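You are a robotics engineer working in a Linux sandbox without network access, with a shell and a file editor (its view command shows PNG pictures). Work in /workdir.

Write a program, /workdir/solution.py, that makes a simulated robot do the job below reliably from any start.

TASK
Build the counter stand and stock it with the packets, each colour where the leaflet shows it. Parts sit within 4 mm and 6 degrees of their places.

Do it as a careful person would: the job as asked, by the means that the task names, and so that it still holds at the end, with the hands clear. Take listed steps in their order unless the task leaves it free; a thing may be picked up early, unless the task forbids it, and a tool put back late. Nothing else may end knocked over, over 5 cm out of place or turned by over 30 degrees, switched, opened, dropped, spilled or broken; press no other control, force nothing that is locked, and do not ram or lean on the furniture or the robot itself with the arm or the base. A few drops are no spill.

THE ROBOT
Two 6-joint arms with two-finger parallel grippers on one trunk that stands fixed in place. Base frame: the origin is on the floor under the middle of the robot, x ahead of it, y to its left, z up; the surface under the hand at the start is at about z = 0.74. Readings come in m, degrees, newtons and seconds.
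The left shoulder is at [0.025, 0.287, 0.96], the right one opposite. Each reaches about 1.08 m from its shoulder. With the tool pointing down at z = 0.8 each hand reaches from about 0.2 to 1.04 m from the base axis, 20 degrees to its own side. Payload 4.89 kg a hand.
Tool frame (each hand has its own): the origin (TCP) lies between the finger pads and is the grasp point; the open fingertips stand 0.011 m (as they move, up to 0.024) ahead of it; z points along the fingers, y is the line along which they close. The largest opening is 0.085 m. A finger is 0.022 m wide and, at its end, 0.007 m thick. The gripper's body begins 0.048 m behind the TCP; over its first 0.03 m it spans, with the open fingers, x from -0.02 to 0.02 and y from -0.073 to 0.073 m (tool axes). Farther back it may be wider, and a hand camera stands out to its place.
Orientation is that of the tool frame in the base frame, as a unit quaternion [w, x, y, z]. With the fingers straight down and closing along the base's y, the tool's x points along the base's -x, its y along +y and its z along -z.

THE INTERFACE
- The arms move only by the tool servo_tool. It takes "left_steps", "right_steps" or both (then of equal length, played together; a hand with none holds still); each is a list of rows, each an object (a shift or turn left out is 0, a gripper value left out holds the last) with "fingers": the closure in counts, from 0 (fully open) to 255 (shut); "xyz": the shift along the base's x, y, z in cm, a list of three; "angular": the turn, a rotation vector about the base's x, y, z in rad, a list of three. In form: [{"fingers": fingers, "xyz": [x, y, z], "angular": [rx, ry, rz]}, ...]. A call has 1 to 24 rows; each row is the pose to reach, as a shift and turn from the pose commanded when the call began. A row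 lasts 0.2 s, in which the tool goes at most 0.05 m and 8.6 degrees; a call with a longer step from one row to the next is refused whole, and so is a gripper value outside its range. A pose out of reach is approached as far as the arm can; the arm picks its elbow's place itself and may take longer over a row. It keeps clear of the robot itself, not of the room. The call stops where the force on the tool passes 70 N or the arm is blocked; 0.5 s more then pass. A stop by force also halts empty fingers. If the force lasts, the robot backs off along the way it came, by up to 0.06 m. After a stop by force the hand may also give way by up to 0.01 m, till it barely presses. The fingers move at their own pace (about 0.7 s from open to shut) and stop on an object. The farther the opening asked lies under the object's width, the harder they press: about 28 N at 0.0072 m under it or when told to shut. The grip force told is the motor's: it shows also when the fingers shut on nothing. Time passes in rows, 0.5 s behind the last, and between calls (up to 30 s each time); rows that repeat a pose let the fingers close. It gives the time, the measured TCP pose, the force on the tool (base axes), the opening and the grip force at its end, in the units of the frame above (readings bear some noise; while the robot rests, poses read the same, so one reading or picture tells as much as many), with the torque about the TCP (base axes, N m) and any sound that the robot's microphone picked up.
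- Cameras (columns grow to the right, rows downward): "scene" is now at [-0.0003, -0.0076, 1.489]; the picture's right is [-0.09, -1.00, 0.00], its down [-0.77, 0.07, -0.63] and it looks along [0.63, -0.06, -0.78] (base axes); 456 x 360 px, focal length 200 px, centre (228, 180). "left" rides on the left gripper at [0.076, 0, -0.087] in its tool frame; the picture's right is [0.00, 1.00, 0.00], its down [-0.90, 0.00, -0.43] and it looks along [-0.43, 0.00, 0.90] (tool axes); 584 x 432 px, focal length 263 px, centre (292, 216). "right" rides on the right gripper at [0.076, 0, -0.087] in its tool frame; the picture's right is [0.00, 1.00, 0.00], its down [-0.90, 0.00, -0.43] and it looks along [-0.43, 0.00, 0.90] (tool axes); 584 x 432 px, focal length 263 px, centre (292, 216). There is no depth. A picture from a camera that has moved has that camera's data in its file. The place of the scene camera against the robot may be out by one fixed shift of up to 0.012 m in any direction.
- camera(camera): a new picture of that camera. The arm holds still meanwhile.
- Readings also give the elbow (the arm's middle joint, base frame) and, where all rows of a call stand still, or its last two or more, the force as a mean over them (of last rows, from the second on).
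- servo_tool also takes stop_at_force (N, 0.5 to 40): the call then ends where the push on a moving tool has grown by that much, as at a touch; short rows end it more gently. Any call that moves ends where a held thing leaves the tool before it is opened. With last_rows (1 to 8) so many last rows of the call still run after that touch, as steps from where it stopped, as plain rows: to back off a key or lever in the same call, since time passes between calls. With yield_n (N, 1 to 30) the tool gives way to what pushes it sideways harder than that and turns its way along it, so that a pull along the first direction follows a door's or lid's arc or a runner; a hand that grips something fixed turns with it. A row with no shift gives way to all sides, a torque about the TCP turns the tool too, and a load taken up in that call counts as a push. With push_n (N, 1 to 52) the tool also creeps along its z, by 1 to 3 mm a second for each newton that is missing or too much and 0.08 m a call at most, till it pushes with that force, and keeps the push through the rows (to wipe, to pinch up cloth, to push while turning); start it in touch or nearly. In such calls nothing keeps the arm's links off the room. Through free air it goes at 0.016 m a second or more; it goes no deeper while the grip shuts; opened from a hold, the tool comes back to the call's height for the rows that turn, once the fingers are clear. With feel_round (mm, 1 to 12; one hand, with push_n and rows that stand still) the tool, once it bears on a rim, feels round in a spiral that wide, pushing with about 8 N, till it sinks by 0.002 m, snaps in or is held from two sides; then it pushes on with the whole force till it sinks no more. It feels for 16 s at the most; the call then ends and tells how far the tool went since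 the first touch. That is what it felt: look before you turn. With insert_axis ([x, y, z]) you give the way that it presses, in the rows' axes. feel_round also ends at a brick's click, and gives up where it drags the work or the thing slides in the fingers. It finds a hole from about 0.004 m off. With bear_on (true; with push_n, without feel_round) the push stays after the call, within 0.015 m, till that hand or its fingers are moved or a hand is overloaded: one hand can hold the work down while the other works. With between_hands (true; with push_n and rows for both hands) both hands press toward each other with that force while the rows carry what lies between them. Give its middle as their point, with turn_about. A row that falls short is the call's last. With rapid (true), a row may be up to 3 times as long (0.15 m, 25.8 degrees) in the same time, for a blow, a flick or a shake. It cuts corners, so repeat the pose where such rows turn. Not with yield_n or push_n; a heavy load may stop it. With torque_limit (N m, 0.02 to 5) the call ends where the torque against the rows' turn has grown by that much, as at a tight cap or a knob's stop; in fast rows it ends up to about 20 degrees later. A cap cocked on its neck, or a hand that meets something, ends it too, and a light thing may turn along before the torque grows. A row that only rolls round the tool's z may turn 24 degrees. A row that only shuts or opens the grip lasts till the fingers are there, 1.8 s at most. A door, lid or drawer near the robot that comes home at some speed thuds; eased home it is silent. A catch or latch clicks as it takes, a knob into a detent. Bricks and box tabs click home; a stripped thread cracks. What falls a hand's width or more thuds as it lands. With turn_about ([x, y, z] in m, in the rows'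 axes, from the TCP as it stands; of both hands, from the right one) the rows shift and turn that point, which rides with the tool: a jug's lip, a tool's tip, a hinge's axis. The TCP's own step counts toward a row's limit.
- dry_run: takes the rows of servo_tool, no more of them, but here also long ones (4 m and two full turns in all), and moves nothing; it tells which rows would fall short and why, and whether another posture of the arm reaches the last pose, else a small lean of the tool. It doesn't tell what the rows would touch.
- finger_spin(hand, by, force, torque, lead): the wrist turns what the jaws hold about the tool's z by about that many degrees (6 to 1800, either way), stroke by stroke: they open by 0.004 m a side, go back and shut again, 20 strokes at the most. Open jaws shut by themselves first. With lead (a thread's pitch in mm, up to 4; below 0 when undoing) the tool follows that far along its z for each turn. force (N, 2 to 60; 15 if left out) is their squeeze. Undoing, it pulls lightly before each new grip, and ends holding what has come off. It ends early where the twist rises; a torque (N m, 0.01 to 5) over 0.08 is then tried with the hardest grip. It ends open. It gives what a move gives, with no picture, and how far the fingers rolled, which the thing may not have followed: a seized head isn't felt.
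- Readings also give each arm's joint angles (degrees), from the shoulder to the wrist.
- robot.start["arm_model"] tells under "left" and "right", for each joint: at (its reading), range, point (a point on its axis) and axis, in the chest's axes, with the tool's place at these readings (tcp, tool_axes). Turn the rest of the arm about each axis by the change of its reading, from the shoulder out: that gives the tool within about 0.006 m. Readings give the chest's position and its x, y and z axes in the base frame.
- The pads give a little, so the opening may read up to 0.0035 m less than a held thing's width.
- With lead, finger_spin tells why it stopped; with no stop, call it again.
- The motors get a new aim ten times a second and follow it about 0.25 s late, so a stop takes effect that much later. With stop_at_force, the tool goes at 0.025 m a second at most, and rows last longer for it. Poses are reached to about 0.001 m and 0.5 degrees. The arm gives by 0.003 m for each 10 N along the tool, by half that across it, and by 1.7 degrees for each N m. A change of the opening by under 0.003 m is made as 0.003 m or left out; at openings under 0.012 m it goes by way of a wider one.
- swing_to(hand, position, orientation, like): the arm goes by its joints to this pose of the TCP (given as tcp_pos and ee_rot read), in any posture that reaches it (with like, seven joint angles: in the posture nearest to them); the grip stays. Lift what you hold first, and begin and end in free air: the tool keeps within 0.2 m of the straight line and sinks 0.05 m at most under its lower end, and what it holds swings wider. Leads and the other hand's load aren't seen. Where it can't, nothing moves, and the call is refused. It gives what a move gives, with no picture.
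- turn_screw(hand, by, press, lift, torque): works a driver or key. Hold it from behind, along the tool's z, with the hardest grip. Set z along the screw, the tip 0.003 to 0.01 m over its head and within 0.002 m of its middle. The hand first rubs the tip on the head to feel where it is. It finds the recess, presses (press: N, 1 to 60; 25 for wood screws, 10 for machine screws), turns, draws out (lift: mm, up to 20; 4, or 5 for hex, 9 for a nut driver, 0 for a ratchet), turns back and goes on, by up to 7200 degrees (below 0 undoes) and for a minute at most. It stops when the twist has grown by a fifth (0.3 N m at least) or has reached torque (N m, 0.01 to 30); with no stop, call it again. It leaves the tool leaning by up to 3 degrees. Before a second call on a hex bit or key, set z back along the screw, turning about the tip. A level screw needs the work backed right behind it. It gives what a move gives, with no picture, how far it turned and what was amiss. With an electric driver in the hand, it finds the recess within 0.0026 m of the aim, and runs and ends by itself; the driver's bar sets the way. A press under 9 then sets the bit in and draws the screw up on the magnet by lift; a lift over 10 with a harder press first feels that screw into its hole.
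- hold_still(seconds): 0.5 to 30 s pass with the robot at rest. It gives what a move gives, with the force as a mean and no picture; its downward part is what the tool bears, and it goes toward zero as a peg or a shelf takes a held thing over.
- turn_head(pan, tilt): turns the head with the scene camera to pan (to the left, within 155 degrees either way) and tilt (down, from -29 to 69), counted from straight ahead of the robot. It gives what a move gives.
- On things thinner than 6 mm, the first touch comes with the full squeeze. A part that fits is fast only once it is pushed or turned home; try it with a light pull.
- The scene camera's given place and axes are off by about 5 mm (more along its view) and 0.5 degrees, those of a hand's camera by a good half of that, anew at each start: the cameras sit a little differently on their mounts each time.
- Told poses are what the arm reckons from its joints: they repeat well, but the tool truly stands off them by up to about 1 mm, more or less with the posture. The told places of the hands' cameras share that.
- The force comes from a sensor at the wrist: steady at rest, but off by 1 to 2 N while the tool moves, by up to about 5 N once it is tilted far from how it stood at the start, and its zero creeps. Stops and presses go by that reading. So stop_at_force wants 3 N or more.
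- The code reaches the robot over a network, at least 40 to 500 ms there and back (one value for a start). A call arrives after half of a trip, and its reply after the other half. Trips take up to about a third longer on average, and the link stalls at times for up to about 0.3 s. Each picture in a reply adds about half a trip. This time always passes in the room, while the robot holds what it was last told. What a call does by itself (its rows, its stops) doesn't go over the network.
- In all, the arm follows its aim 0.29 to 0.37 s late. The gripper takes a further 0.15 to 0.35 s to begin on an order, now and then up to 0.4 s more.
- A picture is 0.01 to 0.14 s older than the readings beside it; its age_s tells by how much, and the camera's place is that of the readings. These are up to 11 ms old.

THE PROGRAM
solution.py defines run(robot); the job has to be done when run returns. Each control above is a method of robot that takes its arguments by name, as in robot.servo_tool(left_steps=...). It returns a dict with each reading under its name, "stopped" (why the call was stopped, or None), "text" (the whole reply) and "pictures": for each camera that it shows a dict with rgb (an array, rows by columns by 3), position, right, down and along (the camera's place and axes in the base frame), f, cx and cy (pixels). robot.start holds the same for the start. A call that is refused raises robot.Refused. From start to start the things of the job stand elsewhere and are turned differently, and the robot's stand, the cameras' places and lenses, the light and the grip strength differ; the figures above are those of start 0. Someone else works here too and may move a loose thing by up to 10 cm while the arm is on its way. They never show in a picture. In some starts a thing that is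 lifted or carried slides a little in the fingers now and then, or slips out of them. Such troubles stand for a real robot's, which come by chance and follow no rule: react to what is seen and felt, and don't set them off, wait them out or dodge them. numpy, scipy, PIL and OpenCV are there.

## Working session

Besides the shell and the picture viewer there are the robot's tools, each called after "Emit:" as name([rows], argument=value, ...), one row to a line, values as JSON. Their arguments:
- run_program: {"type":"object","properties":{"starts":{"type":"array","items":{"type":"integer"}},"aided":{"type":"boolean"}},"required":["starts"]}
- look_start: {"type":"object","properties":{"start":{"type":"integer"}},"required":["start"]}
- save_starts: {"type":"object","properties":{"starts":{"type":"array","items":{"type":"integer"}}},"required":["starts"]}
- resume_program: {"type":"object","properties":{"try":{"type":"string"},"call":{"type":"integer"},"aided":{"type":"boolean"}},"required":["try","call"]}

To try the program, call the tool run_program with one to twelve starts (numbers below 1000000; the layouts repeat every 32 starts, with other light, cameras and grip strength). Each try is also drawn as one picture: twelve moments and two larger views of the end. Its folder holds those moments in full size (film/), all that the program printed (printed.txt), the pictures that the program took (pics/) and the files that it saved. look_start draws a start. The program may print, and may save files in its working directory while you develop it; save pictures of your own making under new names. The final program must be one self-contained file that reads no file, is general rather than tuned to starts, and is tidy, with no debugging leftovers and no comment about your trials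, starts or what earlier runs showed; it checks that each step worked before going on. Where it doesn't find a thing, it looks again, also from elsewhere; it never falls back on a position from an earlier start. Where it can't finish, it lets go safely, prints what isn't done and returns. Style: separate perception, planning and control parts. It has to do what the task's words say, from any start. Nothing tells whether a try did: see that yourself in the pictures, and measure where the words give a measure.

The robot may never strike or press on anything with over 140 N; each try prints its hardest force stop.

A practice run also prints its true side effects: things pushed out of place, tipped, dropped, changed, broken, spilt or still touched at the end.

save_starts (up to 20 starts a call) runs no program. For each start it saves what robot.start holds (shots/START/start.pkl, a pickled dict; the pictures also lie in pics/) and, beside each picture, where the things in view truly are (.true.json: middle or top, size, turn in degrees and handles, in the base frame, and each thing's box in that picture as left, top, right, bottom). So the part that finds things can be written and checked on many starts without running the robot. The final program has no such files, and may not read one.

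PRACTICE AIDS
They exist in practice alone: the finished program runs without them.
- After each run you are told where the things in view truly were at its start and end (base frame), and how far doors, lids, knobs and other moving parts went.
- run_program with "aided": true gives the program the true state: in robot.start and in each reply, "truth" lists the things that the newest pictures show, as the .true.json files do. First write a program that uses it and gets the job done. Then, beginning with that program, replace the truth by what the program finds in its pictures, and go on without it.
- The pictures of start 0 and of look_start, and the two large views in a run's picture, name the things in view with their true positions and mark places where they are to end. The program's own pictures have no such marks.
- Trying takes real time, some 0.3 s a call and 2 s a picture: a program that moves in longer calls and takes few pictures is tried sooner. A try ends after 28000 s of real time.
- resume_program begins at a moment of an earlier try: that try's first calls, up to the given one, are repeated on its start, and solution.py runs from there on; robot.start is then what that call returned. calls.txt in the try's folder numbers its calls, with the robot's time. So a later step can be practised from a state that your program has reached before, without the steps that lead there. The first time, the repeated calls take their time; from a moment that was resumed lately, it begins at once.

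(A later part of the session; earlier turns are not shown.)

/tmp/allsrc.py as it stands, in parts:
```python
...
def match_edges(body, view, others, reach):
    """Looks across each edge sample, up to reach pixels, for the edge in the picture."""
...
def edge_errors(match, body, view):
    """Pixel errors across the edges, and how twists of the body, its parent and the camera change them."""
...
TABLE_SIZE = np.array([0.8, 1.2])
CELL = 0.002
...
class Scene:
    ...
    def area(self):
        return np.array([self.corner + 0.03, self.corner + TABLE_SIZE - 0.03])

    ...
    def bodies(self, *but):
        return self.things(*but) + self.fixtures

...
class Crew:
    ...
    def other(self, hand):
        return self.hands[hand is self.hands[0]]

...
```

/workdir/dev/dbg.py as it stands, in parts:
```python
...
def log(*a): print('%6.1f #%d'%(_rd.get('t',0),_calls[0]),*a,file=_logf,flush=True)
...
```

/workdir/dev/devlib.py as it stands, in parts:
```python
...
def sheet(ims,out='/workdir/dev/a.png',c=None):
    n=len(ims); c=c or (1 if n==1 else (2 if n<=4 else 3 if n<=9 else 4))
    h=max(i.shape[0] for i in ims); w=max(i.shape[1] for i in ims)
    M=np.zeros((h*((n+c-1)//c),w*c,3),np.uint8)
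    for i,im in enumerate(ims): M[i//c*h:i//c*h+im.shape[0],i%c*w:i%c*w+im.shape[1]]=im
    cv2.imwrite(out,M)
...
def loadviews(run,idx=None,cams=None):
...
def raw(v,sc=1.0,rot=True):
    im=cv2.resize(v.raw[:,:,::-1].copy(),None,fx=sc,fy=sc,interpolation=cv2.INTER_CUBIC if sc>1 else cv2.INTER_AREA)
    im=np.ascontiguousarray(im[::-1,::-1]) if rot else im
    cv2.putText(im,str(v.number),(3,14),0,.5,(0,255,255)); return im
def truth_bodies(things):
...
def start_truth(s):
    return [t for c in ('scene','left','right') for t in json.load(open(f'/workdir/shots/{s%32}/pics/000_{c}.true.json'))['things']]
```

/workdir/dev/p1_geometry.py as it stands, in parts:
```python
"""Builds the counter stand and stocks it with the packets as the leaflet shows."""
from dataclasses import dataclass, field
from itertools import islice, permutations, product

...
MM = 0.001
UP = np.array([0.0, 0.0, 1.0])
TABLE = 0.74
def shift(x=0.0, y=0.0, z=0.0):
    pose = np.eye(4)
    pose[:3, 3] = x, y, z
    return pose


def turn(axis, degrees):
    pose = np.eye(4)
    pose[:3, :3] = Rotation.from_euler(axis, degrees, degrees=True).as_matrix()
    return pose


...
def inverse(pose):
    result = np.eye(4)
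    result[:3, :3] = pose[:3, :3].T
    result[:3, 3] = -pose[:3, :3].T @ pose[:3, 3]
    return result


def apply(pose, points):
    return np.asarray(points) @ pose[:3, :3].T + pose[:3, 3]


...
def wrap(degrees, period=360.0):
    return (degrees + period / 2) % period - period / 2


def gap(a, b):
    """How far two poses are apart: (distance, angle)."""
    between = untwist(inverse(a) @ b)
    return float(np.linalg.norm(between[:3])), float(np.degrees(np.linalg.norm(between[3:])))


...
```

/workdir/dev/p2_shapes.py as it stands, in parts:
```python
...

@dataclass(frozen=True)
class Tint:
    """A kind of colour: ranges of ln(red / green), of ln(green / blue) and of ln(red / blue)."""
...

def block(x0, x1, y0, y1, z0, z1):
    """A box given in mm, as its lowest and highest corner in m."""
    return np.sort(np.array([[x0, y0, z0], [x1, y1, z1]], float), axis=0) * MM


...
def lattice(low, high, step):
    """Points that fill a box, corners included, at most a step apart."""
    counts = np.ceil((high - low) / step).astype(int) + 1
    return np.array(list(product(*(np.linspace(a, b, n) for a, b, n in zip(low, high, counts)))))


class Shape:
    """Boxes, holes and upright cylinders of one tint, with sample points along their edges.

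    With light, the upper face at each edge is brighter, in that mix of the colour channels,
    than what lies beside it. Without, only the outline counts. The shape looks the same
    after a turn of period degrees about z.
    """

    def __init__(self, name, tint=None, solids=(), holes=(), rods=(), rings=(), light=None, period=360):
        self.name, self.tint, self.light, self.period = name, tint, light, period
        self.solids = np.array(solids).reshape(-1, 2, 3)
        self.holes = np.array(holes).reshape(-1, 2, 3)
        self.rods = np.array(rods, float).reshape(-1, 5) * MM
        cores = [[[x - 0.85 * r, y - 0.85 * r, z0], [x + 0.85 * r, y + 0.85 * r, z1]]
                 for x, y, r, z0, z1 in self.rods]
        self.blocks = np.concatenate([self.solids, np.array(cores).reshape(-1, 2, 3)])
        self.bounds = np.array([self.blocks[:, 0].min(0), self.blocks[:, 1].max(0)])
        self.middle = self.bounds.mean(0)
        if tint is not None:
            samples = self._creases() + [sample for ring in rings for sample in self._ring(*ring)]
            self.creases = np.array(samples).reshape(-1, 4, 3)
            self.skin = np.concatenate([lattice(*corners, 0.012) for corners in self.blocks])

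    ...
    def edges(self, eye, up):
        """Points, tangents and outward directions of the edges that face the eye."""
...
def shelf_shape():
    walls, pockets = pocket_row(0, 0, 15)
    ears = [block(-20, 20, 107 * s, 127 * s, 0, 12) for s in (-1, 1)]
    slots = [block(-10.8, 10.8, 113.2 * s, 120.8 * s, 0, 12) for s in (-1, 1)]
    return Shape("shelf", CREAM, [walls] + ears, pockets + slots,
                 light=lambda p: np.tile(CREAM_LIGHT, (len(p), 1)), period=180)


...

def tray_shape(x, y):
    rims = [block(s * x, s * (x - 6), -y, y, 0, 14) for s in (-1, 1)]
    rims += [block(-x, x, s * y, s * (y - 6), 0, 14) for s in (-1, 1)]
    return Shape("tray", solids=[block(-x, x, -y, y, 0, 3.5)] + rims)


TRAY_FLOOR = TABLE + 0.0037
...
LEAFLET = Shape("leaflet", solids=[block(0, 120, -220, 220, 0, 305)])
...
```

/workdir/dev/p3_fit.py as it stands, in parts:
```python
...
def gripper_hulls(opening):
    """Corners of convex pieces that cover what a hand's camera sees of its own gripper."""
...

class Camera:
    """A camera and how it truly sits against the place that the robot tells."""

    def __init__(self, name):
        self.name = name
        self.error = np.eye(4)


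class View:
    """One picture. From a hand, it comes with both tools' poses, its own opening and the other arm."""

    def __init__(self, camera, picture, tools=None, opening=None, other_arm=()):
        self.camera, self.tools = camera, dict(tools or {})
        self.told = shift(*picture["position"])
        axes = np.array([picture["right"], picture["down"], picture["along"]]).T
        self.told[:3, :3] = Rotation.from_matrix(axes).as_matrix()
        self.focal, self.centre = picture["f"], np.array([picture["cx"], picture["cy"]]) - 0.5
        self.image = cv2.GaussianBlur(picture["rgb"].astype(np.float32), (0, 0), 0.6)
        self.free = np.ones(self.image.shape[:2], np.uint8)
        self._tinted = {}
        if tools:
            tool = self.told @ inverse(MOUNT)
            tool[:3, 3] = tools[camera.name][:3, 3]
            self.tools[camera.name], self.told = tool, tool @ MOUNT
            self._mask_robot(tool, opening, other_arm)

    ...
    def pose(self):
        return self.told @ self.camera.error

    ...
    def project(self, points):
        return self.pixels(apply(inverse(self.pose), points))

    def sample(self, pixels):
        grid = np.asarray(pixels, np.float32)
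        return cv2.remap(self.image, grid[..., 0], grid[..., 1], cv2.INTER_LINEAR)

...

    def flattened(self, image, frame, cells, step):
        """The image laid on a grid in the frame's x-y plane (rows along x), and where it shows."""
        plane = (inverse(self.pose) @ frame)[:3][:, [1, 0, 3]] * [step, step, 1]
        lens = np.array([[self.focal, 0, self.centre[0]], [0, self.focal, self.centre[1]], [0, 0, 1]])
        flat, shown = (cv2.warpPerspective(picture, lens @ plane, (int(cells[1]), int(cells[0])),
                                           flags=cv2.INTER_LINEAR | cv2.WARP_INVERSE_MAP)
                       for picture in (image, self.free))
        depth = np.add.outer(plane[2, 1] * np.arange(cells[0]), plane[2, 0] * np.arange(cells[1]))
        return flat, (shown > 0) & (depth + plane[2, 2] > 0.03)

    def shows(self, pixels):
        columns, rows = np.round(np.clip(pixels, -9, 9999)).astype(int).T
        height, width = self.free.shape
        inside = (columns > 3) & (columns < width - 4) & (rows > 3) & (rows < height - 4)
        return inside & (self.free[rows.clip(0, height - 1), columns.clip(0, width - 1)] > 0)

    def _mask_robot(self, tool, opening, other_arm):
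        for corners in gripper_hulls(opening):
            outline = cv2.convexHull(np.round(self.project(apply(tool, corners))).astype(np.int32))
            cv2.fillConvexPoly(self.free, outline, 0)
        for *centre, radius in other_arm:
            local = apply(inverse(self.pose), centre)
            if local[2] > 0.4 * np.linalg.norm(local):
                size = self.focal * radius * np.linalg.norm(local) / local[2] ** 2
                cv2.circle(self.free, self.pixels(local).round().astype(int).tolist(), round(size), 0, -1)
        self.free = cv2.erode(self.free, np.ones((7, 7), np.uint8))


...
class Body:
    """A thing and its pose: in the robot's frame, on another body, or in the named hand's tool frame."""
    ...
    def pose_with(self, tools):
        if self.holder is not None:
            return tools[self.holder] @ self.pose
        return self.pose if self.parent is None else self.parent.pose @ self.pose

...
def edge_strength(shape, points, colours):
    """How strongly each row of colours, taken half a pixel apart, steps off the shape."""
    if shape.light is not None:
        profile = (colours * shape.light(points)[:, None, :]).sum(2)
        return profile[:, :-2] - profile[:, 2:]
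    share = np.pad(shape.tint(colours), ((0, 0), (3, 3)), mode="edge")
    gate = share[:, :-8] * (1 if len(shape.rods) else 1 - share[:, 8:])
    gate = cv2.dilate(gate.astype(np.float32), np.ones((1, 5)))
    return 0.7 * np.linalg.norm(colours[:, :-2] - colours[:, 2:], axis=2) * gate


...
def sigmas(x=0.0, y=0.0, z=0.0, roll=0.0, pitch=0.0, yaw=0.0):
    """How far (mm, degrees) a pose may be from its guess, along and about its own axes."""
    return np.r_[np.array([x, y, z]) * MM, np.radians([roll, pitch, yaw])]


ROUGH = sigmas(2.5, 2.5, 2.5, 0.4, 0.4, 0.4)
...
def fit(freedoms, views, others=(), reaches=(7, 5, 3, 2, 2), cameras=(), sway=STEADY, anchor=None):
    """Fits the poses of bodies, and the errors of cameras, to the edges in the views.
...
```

View /workdir/dev/a.png

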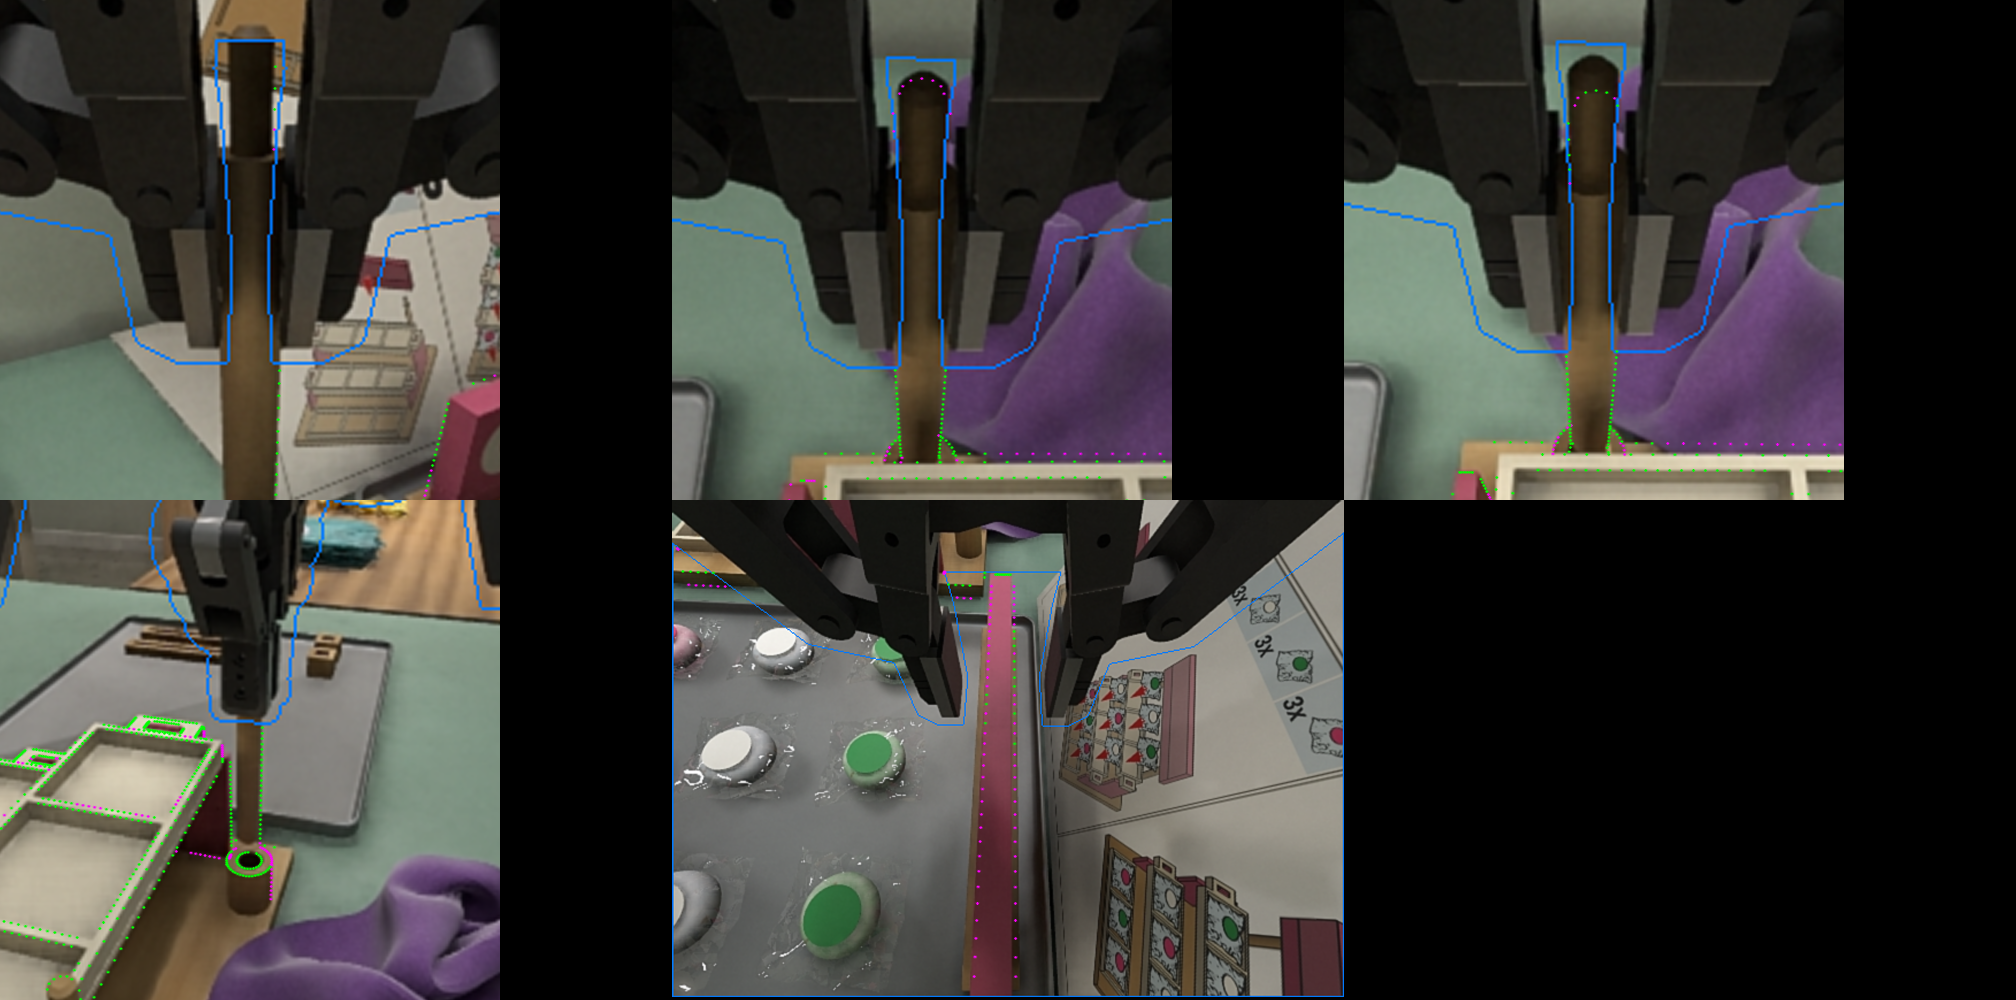

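```bash
cd /workdir/dev; python3 - <<'E'
import re
def sub(f,a,b,n=1):
    s=open(f).read(); assert s.count(a)>=1,(f,a); open(f,'w').write(s.replace(a,b) if n==0 else s.replace(a,b,n))
sub('p1_geometry.py','import dataclass, field','import dataclass')
sub('p1_geometry.py','islice, permutations, product','islice, product')
s=open('p2_shapes.py').read()
a=s.index('@dataclass(frozen=True)\nclass Tint'); b=s.index('def block(')
s=s[:a]+'''def hues(colours):
    """ln(red / green) and ln(green / blue)."""
    r, g, b = np.moveaxis(np.log(np.maximum(colours, 0) + 6), -1, 0)
    return r - g, g - b


@dataclass(frozen=True)
class Tint:
    """A kind of colour: the ranges of both hues, its darkest level, and the level from which it bleaches."""
    red: tuple
    yellow: tuple
    darkest: float = 30
    bleached: float = 999

    def __call__(self, colours):
        """How well each colour fits, from 0 to 1."""
        share = np.clip((colours.max(-1) - self.darkest) / 15, 0, 1)
        for value, (low, high) in zip(hues(colours), (self.red, self.yellow)):
            share = share * np.clip(0.5 + np.minimum(value - low, high - value) / 0.05, 0, 1)
        return np.maximum(share, np.clip((colours.min(-1) - self.bleached) / 10, 0, 1))


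WOOD = Tint((-0.02, 0.45), (0.25, 0.9))
CREAM = Tint((0.0, 0.15), (0.085, 0.24), darkest=70, bleached=222)
CRIMSON = Tint((0.36, 1.3), (-0.36, 0.1))
PINK = Tint((0.42, 1.4), (-0.65, -0.17))
GREEN = Tint((-1.3, -0.3), (0.22, 0.9))
WHITE = Tint((-0.06, 0.09), (-0.05, 0.15), darkest=70, bleached=222)
TABLE_GREEN = Tint((-0.25, -0.1), (0.08, 0.24))
TABLE_HUES = np.array([-0.147, 0.145])

WOOD_LIGHT = np.array([1.0, 0.0, -0.5])
CREAM_LIGHT = np.array([0.15, 0.3, 0.55])


'''+s[b:]
open('p2_shapes.py','w').write(s)
sub('p2_shapes.py','''    than what lies beside it. Without, only the outline counts. The shape looks the same
    after a turn of period degrees about z.
    """

    def __init__(self, name, tint=None, solids=(), holes=(), rods=(), rings=(), light=None, period=360):''','''    than what lies beside it. Without, only the outline counts. Boxes of film show no edges.
    The shape looks the same after a turn of period degrees about z.
    """

    def __init__(self, name, tint=None, solids=(), holes=(), rods=(), rings=(), film=(), light=None, period=360):''')
sub('p2_shapes.py','np.array(cores).reshape(-1, 2, 3)])','np.reshape([*cores, *film], (-1, 2, 3))])')
sub('p2_shapes.py','light=lambda p: np.tile(CREAM_LIGHT, (len(p), 1))','light=lambda _: CREAM_LIGHT')
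sub('p2_shapes.py','''def tray_shape(x, y):''','''def packet_shape(colour, tint, light):
    return Shape(f"{colour} packet", tint, rings=[(0, 0, 17, 13.5, 1)], light=lambda _: np.array(light), period=90,
                 film=[block(-30, 30, -29, 29, 6.5, 10.5), block(-15, 15, -15, 15, 0, 17)])


PACKETS = (packet_shape("green", GREEN, (-1, 1, 0)), packet_shape("white", WHITE, (0.3, 0.4, 0.3)),
           packet_shape("pink", PINK, (0.7, -0.7, 0)))


def tray_shape(x, y):''')
sub('p3_fit.py','(colours * shape.light(points)[:, None, :]).sum(2)','(colours * shape.light(points).reshape(-1, 1, 3)).sum(2)')
sub('p3_fit.py','''class Camera:
    """A camera and how it truly sits against the place that the robot tells."""

    def __init__(self, name):
        self.name = name
        self.error = np.eye(4)
''','''class Camera:
    """A camera, how it truly sits against the place that the robot tells, and its colour cast."""

    def __init__(self, name):
        self.name, self.error, self.gain = name, np.eye(4), None

    def balanced(self, image):
        """The image without the cast, which the first picture of the green table top tells."""
        if self.gain is None:
            both = np.stack(hues(image), -1)[image.max(-1) > 60]
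            green = both[(both[:, 1] - both[:, 0] > 0.2) & (np.abs(both - TABLE_HUES).max(1) < 0.13)]
            if len(green) < 0.04 * image[..., 0].size:
                return image
            red, yellow = TABLE_HUES - np.median(green, axis=0)
            self.gain = np.exp([red, 0, -yellow]).astype(np.float32)
        return image * self.gain
''')
sub('p3_fit.py','self.image = cv2.GaussianBlur(picture["rgb"].astype(np.float32), (0, 0), 0.6)','self.image = camera.balanced(cv2.GaussianBlur(picture["rgb"].astype(np.float32), (0, 0), 0.6))')
sub('p3_fit.py','''    def flattened(self, image, frame, cells, step):
        """The image laid on a grid in the frame's x-y plane (rows along x), and where it shows."""''','''    def flattened(self, image, frame, cells, step, free=None):
        """The image laid on a grid in the frame's x-y plane (rows along x), and where it shows."""''')
sub('p3_fit.py','for picture in (image, self.free))','for picture in (image, self.free if free is None else free))')
sub('p3_fit.py','''    def _mask_robot(self, tool, opening, other_arm):
        for corners in gripper_hulls(opening):
            outline = cv2.convexHull(np.round(self.project(apply(tool, corners))).astype(np.int32))
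            cv2.fillConvexPoly(self.free, outline, 0)
''','''    def free_of(self, bodies):
        """The pixels that show neither the robot nor these bodies."""
        free = self.free.copy()
        for body in bodies:
            for corners in body.shape.blocks:
                self._blank(free, apply(body.pose_with(self.tools), lattice(*corners, 0.07)))
        return free

    def _blank(self, mask, points):
        local = apply(inverse(self.pose), points)
        pixels = self.pixels(local[local[:, 2] > 0])
        if len(pixels) > 2:
            cv2.fillConvexPoly(mask, cv2.convexHull(np.round(pixels.clip(-3e4, 3e4)).astype(np.int32)), 0)

    def _mask_robot(self, tool, opening, other_arm):
        for corners in gripper_hulls(opening):
            self._blank(self.free, apply(tool, corners))
''')
E
cat > p4_packets.py <<'E'


# =====================================================================================
# Perception, third part: the packets and the leaflet.
# =====================================================================================

STICKER_HEIGHT, FILM_HEIGHT = 0.017, 0.0085


def band_mean(image, inner, outer, quarter=None):
    """At each cell, the mean over a ring around it, or over a quarter of that; radii are in cells."""
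    span = np.arange(-int(outer), int(outer) + 1)
    places = span[:, None] + 1j * span[None, :]
    kernel = (np.abs(places) >= inner) & (np.abs(places) <= outer)
    if quarter is not None:
        kernel &= np.abs(np.angle(places * 1j ** quarter)) <= np.pi / 4
    return cv2.filter2D(image.astype(np.float32), -1, (kernel / kernel.sum()).astype(np.float32))


def sticker_likeness(shape, views, masks, frame, cells):
    """For a level grid, how much the views show the shape's sticker there, from 0 to 1."""
    total, count = 0, 0
    for view, mask in zip(views, masks):
        flat, shown = view.flattened(view.image, frame, cells, CELL, mask)
        mix = flat @ shape.light(None)
        beside = np.sort([band_mean(mix, 7.5, 11, quarter) for quarter in range(4)], axis=0)[1:].mean(0)
        contrast = np.clip((band_mean(mix, 0, 5.5) - beside) / 30, 0, 1)
        whole = band_mean(shown, 0, 8) > 0.97
        total = total + whole * contrast * band_mean(shape.tint(flat), 0, 5.5) ** 2
        count = count + whole
    return total / np.maximum(count, 1)


def find_packets(shape, views, floor, area, count, known=(), covers=()):
    """Up to count packets of the shape, other than the known ones, that lie at about this height."""
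    masks = [view.free_of(covers) for view in views]
    cells = np.ceil((area[1] - area[0]) / CELL).astype(int)
    likeness = sticker_likeness(shape, views, masks, shift(*area[0], floor + STICKER_HEIGHT), cells)
    peaks = np.argwhere((likeness == maximum_filter(likeness, 21)) & (likeness > 0.2))
    found = []
    for peak in sorted(peaks, key=lambda cell: -likeness[tuple(cell)])[:count + 6]:
        body = Body(shape, shift(*(area[0] + CELL * peak), floor))
        fit({body: sigmas(3, 3, 3)}, views, covers, reaches=(4, 3, 2), sway=ROUGH)
        apart = all(gap(body.pose, other.lying)[0] > 0.03 for other in (*known, *found))
        if apart and body.seen > 30 and body.matched > 0.55:
            found.append(body)
    return found[:count]


def film_yaw(body, views):
    """The turn of the packet's clear film, within a quarter turn, and how distinctly it shows.

    Creases and glints roughen the picture inside the film's square; outside, it is smooth.
    """
    step, half = 0.0005, 100
    frame = shift(*apply(body.lying, FILM_HEIGHT * UP)) @ shift(-half * step, -half * step)
    span = (np.arange(2 * half + 1) - half) * step
    places = span[:, None] + 1j * span[None, :]
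    yaws = np.arange(-45, 45)
    scores = np.zeros(len(yaws))
    for view in views:
        grey, shown = view.flattened(np.log(view.image.mean(2) + 20), frame, places.shape, step)
        rough = np.abs(cv2.GaussianBlur(grey, (0, 0), 1.2) - cv2.GaussianBlur(grey, (0, 0), 2.4))
        shown &= np.abs(places) > 0.024
        if shown.mean() < 0.3:
            continue
        rough = np.minimum(rough / np.median(rough[shown]), 4)
        for index, yaw in enumerate(yaws):
            turned = places * np.exp(-1j * np.radians(yaw))
            out = np.maximum(np.abs(turned.real), np.abs(turned.imag)) - 0.030
            weights = np.tanh(-out / MM) * np.exp(-(out / 0.006) ** 2) * shown
            scores[index] += (weights * (rough - 1.5)).sum() / np.abs(weights).sum()
    best = scores.argmax()
    return float(yaws[best]), float(scores[best] - np.roll(scores, -best)[20:-20].max())


LEAFLET_FACE = turn("y", -90) @ turn("z", -90)
PANEL_PITCH = np.array([0.0232, 0.0266])


def read_panel(view, leaflet):
    """The packet shapes that the leaflet's view from above shows, in rows from the front, or None.

    That view is the one place where a lattice of three by three spots holds three of each colour.
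    """
    step = 0.001
    flat, shown = view.flattened(view.image, leaflet.pose @ LEAFLET_FACE @ shift(0, -0.02), (270, 200), step)
    redness = hues(flat)[0]
    spots = (band_mean(redness, 0, 3) - 0.5 * band_mean(redness, 7, 9)) * (band_mean(shown, 0, 9) > 0.97)
    best, rows = 0.15, None
    for scale in np.arange(0.88, 1.13, 0.03):
        offsets = np.round(np.array(list(product((-1, 0, 1), repeat=2)))[:, ::-1] * PANEL_PITCH * scale / step)
        nine = np.stack([np.roll(spots, -offset.astype(int), (0, 1))[32:-32, 32:-32] for offset in offsets], -1)
        ranked = np.sort(nine, axis=-1)
        margins = np.minimum(ranked[..., 3] - ranked[..., 2], ranked[..., 6] - ranked[..., 5])
        if margins.max() > best:
            best, values = margins.max(), nine.reshape(-1, 9)[margins.argmax()]
            rows = [[PACKETS[rank // 3] for rank in row] for row in values.argsort().argsort().reshape(3, 3)]
    print(best)
    return rows
E
cat > /tmp/a.py <<'E'
exec(open('/workdir/dev/devlib.py').read())
E=[]
for r in ['012:35','012:40','012:41','012:49','012:54','012:60']:
    V,c=loadviews(r)
    T=truth_bodies(start_truth(int(r.split(':')[1]))); h=T['header'][0]
    L=Body(LEAFLET,shift(*h.pose[:2,3],TABLE)@shift(0.035,-0.04)@turn('y',26))
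    rows=read_panel(V[4],L); print(r,rows and [''.join(p.name[0] for p in row) for row in rows],c['right'].gain)
    corner=h.pose[:2,3]+[-.575,-.312]; area=np.array([corner+.03,corner+TABLE_SIZE-.03])
    covers=[L,h]+T['base']+T['shelf']+T['side']
    t=time.time(); o=''
    for sh in PACKETS:
        F=find_packets(sh,[V[i] for i in range(5)],TRAY_FLOOR,area,5,covers=covers)
        o+=' '+sh.name[0]+' '+' '.join('%.0f/%.2f'%(min(np.linalg.norm(b.pose[:2,3]-t['centre'][:2]) for t in T['packet'])*1000,b.matched) for b in F)
    print('   ',o,'%.1fs'%(time.time()-t))
    o=''
    for i in range(5,15):
        if i not in V: continue
        v=V[i]; P=truth_bodies(v.truth)['packet']
        best=min(P,key=lambda t:np.linalg.norm(v.project(np.array(t['centre']))-[292,300]))
        b=Body(PACKETS[0],shift(*best['centre'][:2],best['foot_top_z'][0]))
        ms=[]
        for sh in PACKETS:
            q=Body(sh,b.pose); fit({q:sigmas(3,3,0.1)},[v],reaches=(7,5,3,2)); ms.append((q.matched*float(sh.tint(v.sample(v.project(apply(q.pose,[[0,0,.017]]))[None])).mean()),q))
        m,q=max(ms,key=lambda e:e[0])
        y,d=film_yaw(q,[v]); e=wrap(y-best['yaw'],90); E.append(e); o+=' %s%.2f:%+.0f(%.2f)'%(q.shape.name[0],m,e,d)
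    print('   ',o)
print(np.percentile(np.abs(E),[50,80,90,100]))
E
python3 /tmp/a.py
```

```text
0.58341146
012:35 ['pgp', 'wpw', 'gwg'] [1.   1.   0.97]
     g 5/0.94 4/1.00 85/1.00 w  p 1/1.00 1/0.99 3/1.00 1.3s
     p1.00:+1(0.22) p1.00:-3(0.43) p1.00:-7(0.04) g0.00:+3(0.32) w0.79:+3(0.26) w0.83:-1(0.27) w0.74:+0(0.27) w0.76:+2(0.19) g0.98:+1(0.20)
0.4770648
012:40 ['pgp', 'wpw', 'gwg'] [1.01 1.   1.01]
     g 82/0.93 3/0.97 3/0.93 w 8/0.66 p 3/1.00 3/0.85 1.2s
     p0.43:-4(0.21) p0.69:-1(0.19) p0.67:+2(0.02) p0.87:+11(0.08) w0.77:+3(0.17) w0.85:-2(0.12) w0.65:-3(0.21) w0.76:+0(0.09) g0.41:+3(0.21)
0.62713295
012:41 ['pgp', 'wpw', 'gwg'] [1.03 1.   1.  ]
     g 3/1.00 83/1.00 3/0.96 w 4/0.66 5/0.56 p 2/1.00 2/1.00 2/1.00 1.2s
     p1.00:+2(0.19) p1.00:+0(0.18) w1.00:+1(0.24) w0.96:-2(0.30) w1.00:-4(0.37) w0.98:+1(0.18) g1.00:+0(0.04) g1.00:+0(0.29) g1.00:+3(0.22)
0.5257886
012:49 ['pgp', 'wpw', 'gwg'] [0.99 1.   1.02]
     g 3/0.96 3/0.93 4/0.99 w 3/0.66 p 3/0.98 2/1.00 5/0.97 1.2s
     p0.41:+0(0.31) p0.46:-4(0.22) p0.50:+3(0.10) p0.78:+2(0.05) w0.62:+3(0.26) w0.80:-4(0.17) g0.58:+0(0.10) g0.56:+0(0.27) g0.41:+0(0.06) g0.44:-3(0.10)
0.61361426
012:54 ['pgp', 'wpw', 'gwg'] [1.04 1.   0.98]
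     g 83/1.00 1/1.00 3/1.00 w  p 1/1.00 1/1.00 1/1.00 1.2s
     p0.59:+3(0.29) w0.69:+3(0.33) w0.70:-3(0.25) w0.69:+3(0.28) w0.72:-1(0.33) w0.48:+0(0.27) w0.63:-1(0.28) g0.43:+0(0.12) g0.41:-3(0.03)
0.5484619
012:60 ['pgp', 'wpw', 'gwg'] [0.95 1.   1.03]
     g 3/0.95 7/1.00 83/1.00 w 2/0.56 2/0.56 p 4/1.00 5/1.00 4/1.00 1.2s
     p0.54:+1(0.19) p1.00:+9(0.13) w0.83:+3(0.23) w0.89:+0(0.31) w0.80:+1(0.33) w0.93:-2(0.36) w0.65:-3(0.29) w0.76:+0(0.20) g0.59:-3(0.04)
[ 2.  3.  4. 11.]
```

```bash
cd /workdir/dev; sed -i '/^    print(best)$/d' p4_packets.py; cat > /tmp/a.py <<'E'
exec(open('/workdir/dev/devlib.py').read())
ims=[]
for r in ['012:35','012:40','012:49','012:54']:
    V,c=loadviews(r)
    o=''
    for i in range(5,15):
        if i not in V: continue
        v=V[i]; P=truth_bodies(v.truth)['packet']
        best=min(P,key=lambda t:np.linalg.norm(v.project(np.array(t['centre']))-[292,300]))
        b=Body(PACKETS[0],shift(*best['centre'][:2],best['foot_top_z'][0]))
        col=v.sample(v.project(apply(b.pose,[[0,0,.017]]))[None])[0,0]
        u,w=hues(col); sh=PACKETS[0 if u<-.2 else 2 if u>.3 else 1]
        q=Body(sh,b.pose); fit({q:sigmas(3,3,0.1)},[v],reaches=(7,5,3,2))
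        m=match_edges(q,v,[q],3); e,_=edge_errors(m,q,v); d=np.linalg.norm(v.pose[:3,3]-q.pose[:3,3]-[0,0,.017])
        o+='\n  %s u%.2f w%.2f m%.2f r%.1f'%(sh.name[0],u,w,q.matched,13.5-np.median(e)*d/v.focal*1000)
    print(r,o.replace('\n',''))
    T=truth_bodies(start_truth(int(r.split(':')[1]))); h=T['header'][0]
    L=Body(LEAFLET,shift(*h.pose[:2,3],TABLE)@shift(0.035,-0.04)@turn('y',26))
    corner=h.pose[:2,3]+[-.575,-.312]; area=np.array([corner+.03,corner+[.77,.6]])
    covers=[L,h]+T['base']+T['shelf']+T['side']
    vs=[V[i] for i in range(5)]
    cells = np.ceil((area[1] - area[0]) / CELL).astype(int)
    lk=sticker_likeness(PACKETS[1],vs,[v.free_of(covers) for v in vs],shift(*area[0],TRAY_FLOOR+.017),cells)
    ims+= [np.dstack([(lk[::-1,::-1]*400).clip(0,255).astype(np.uint8)]*3), raw(V[1],.85),raw(V[2],.85)]
sheet(ims,c=3)
E
python3 /tmp/a.py
```

```text
Traceback (most recent call last):
  File "/tmp/a.py", line 14, in <module>
    m=match_edges(q,v,[q],3); e,_=edge_errors(m,q,v); d=np.linalg.norm(v.pose[:3,3]-q.pose[:3,3]-[0,0,.017])
                                  ~~~~~~~~~~~^^^^^^^
  File "/tmp/allsrc.py", line 542, in edge_errors
    local = apply(to_camera, match.points)
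                             ^^^^^^^^^^^^
AttributeError: 'NoneType' object has no attribute 'points'
```

```bash
cd /workdir/dev; sed -i 's/        m=match_edges(q,v,\[q\],3); e/        m=match_edges(q,v,[q],3)\n        if m is None: continue\n        e/' /tmp/a.py; python3 /tmp/a.py
```

```text
012:35   p u0.98 w-0.41 m1.00 r13.1  p u0.90 w-0.40 m1.00 r13.2  p u0.94 w-0.37 m1.00 r13.5  w u0.00 w0.03 m0.79 r13.5  w u0.00 w0.03 m0.83 r13.6  w u0.00 w0.03 m0.74 r13.5  w u0.00 w0.03 m0.76 r13.5  g u-0.76 w0.61 m0.98 r13.2
012:40   p u0.99 w-0.39 m0.43 r12.6  p u0.74 w-0.28 m0.69 r12.9  p u0.92 w-0.35 m0.67 r12.9  p u0.92 w-0.36 m0.87 r13.0  w u0.01 w0.04 m0.77 r13.3  w u0.02 w0.04 m0.85 r13.1  w u0.01 w0.05 m0.65 r13.0  w u0.01 w0.06 m0.76 r13.2  g u-0.78 w0.62 m0.41 r12.5
012:49   p u1.00 w-0.38 m0.41 r12.6  p u0.76 w-0.29 m0.46 r12.8  p u0.93 w-0.38 m0.50 r12.8  p u0.91 w-0.36 m0.78 r13.0  w u0.02 w0.05 m0.62 r13.2  w u-0.01 w-0.01 m0.80 r13.1  g u-0.67 w0.52 m0.58 r12.6  g u-0.75 w0.56 m0.56 r12.6  g u-0.54 w0.44 m0.41 r12.5  g u-0.76 w0.62 m0.44 r12.7
012:54   p u0.87 w-0.35 m0.59 r13.0  w u0.04 w0.01 m0.69 r13.3  w u0.04 w0.02 m0.70 r13.0  w u0.04 w0.02 m0.69 r13.2  w u0.04 w0.02 m0.72 r13.0  w u0.04 w0.02 m0.48 r12.7  w u0.04 w0.01 m0.63 r13.2  g u-0.56 w0.43 m0.43 r12.6  g u-0.77 w0.59 m0.41 r12.5
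```

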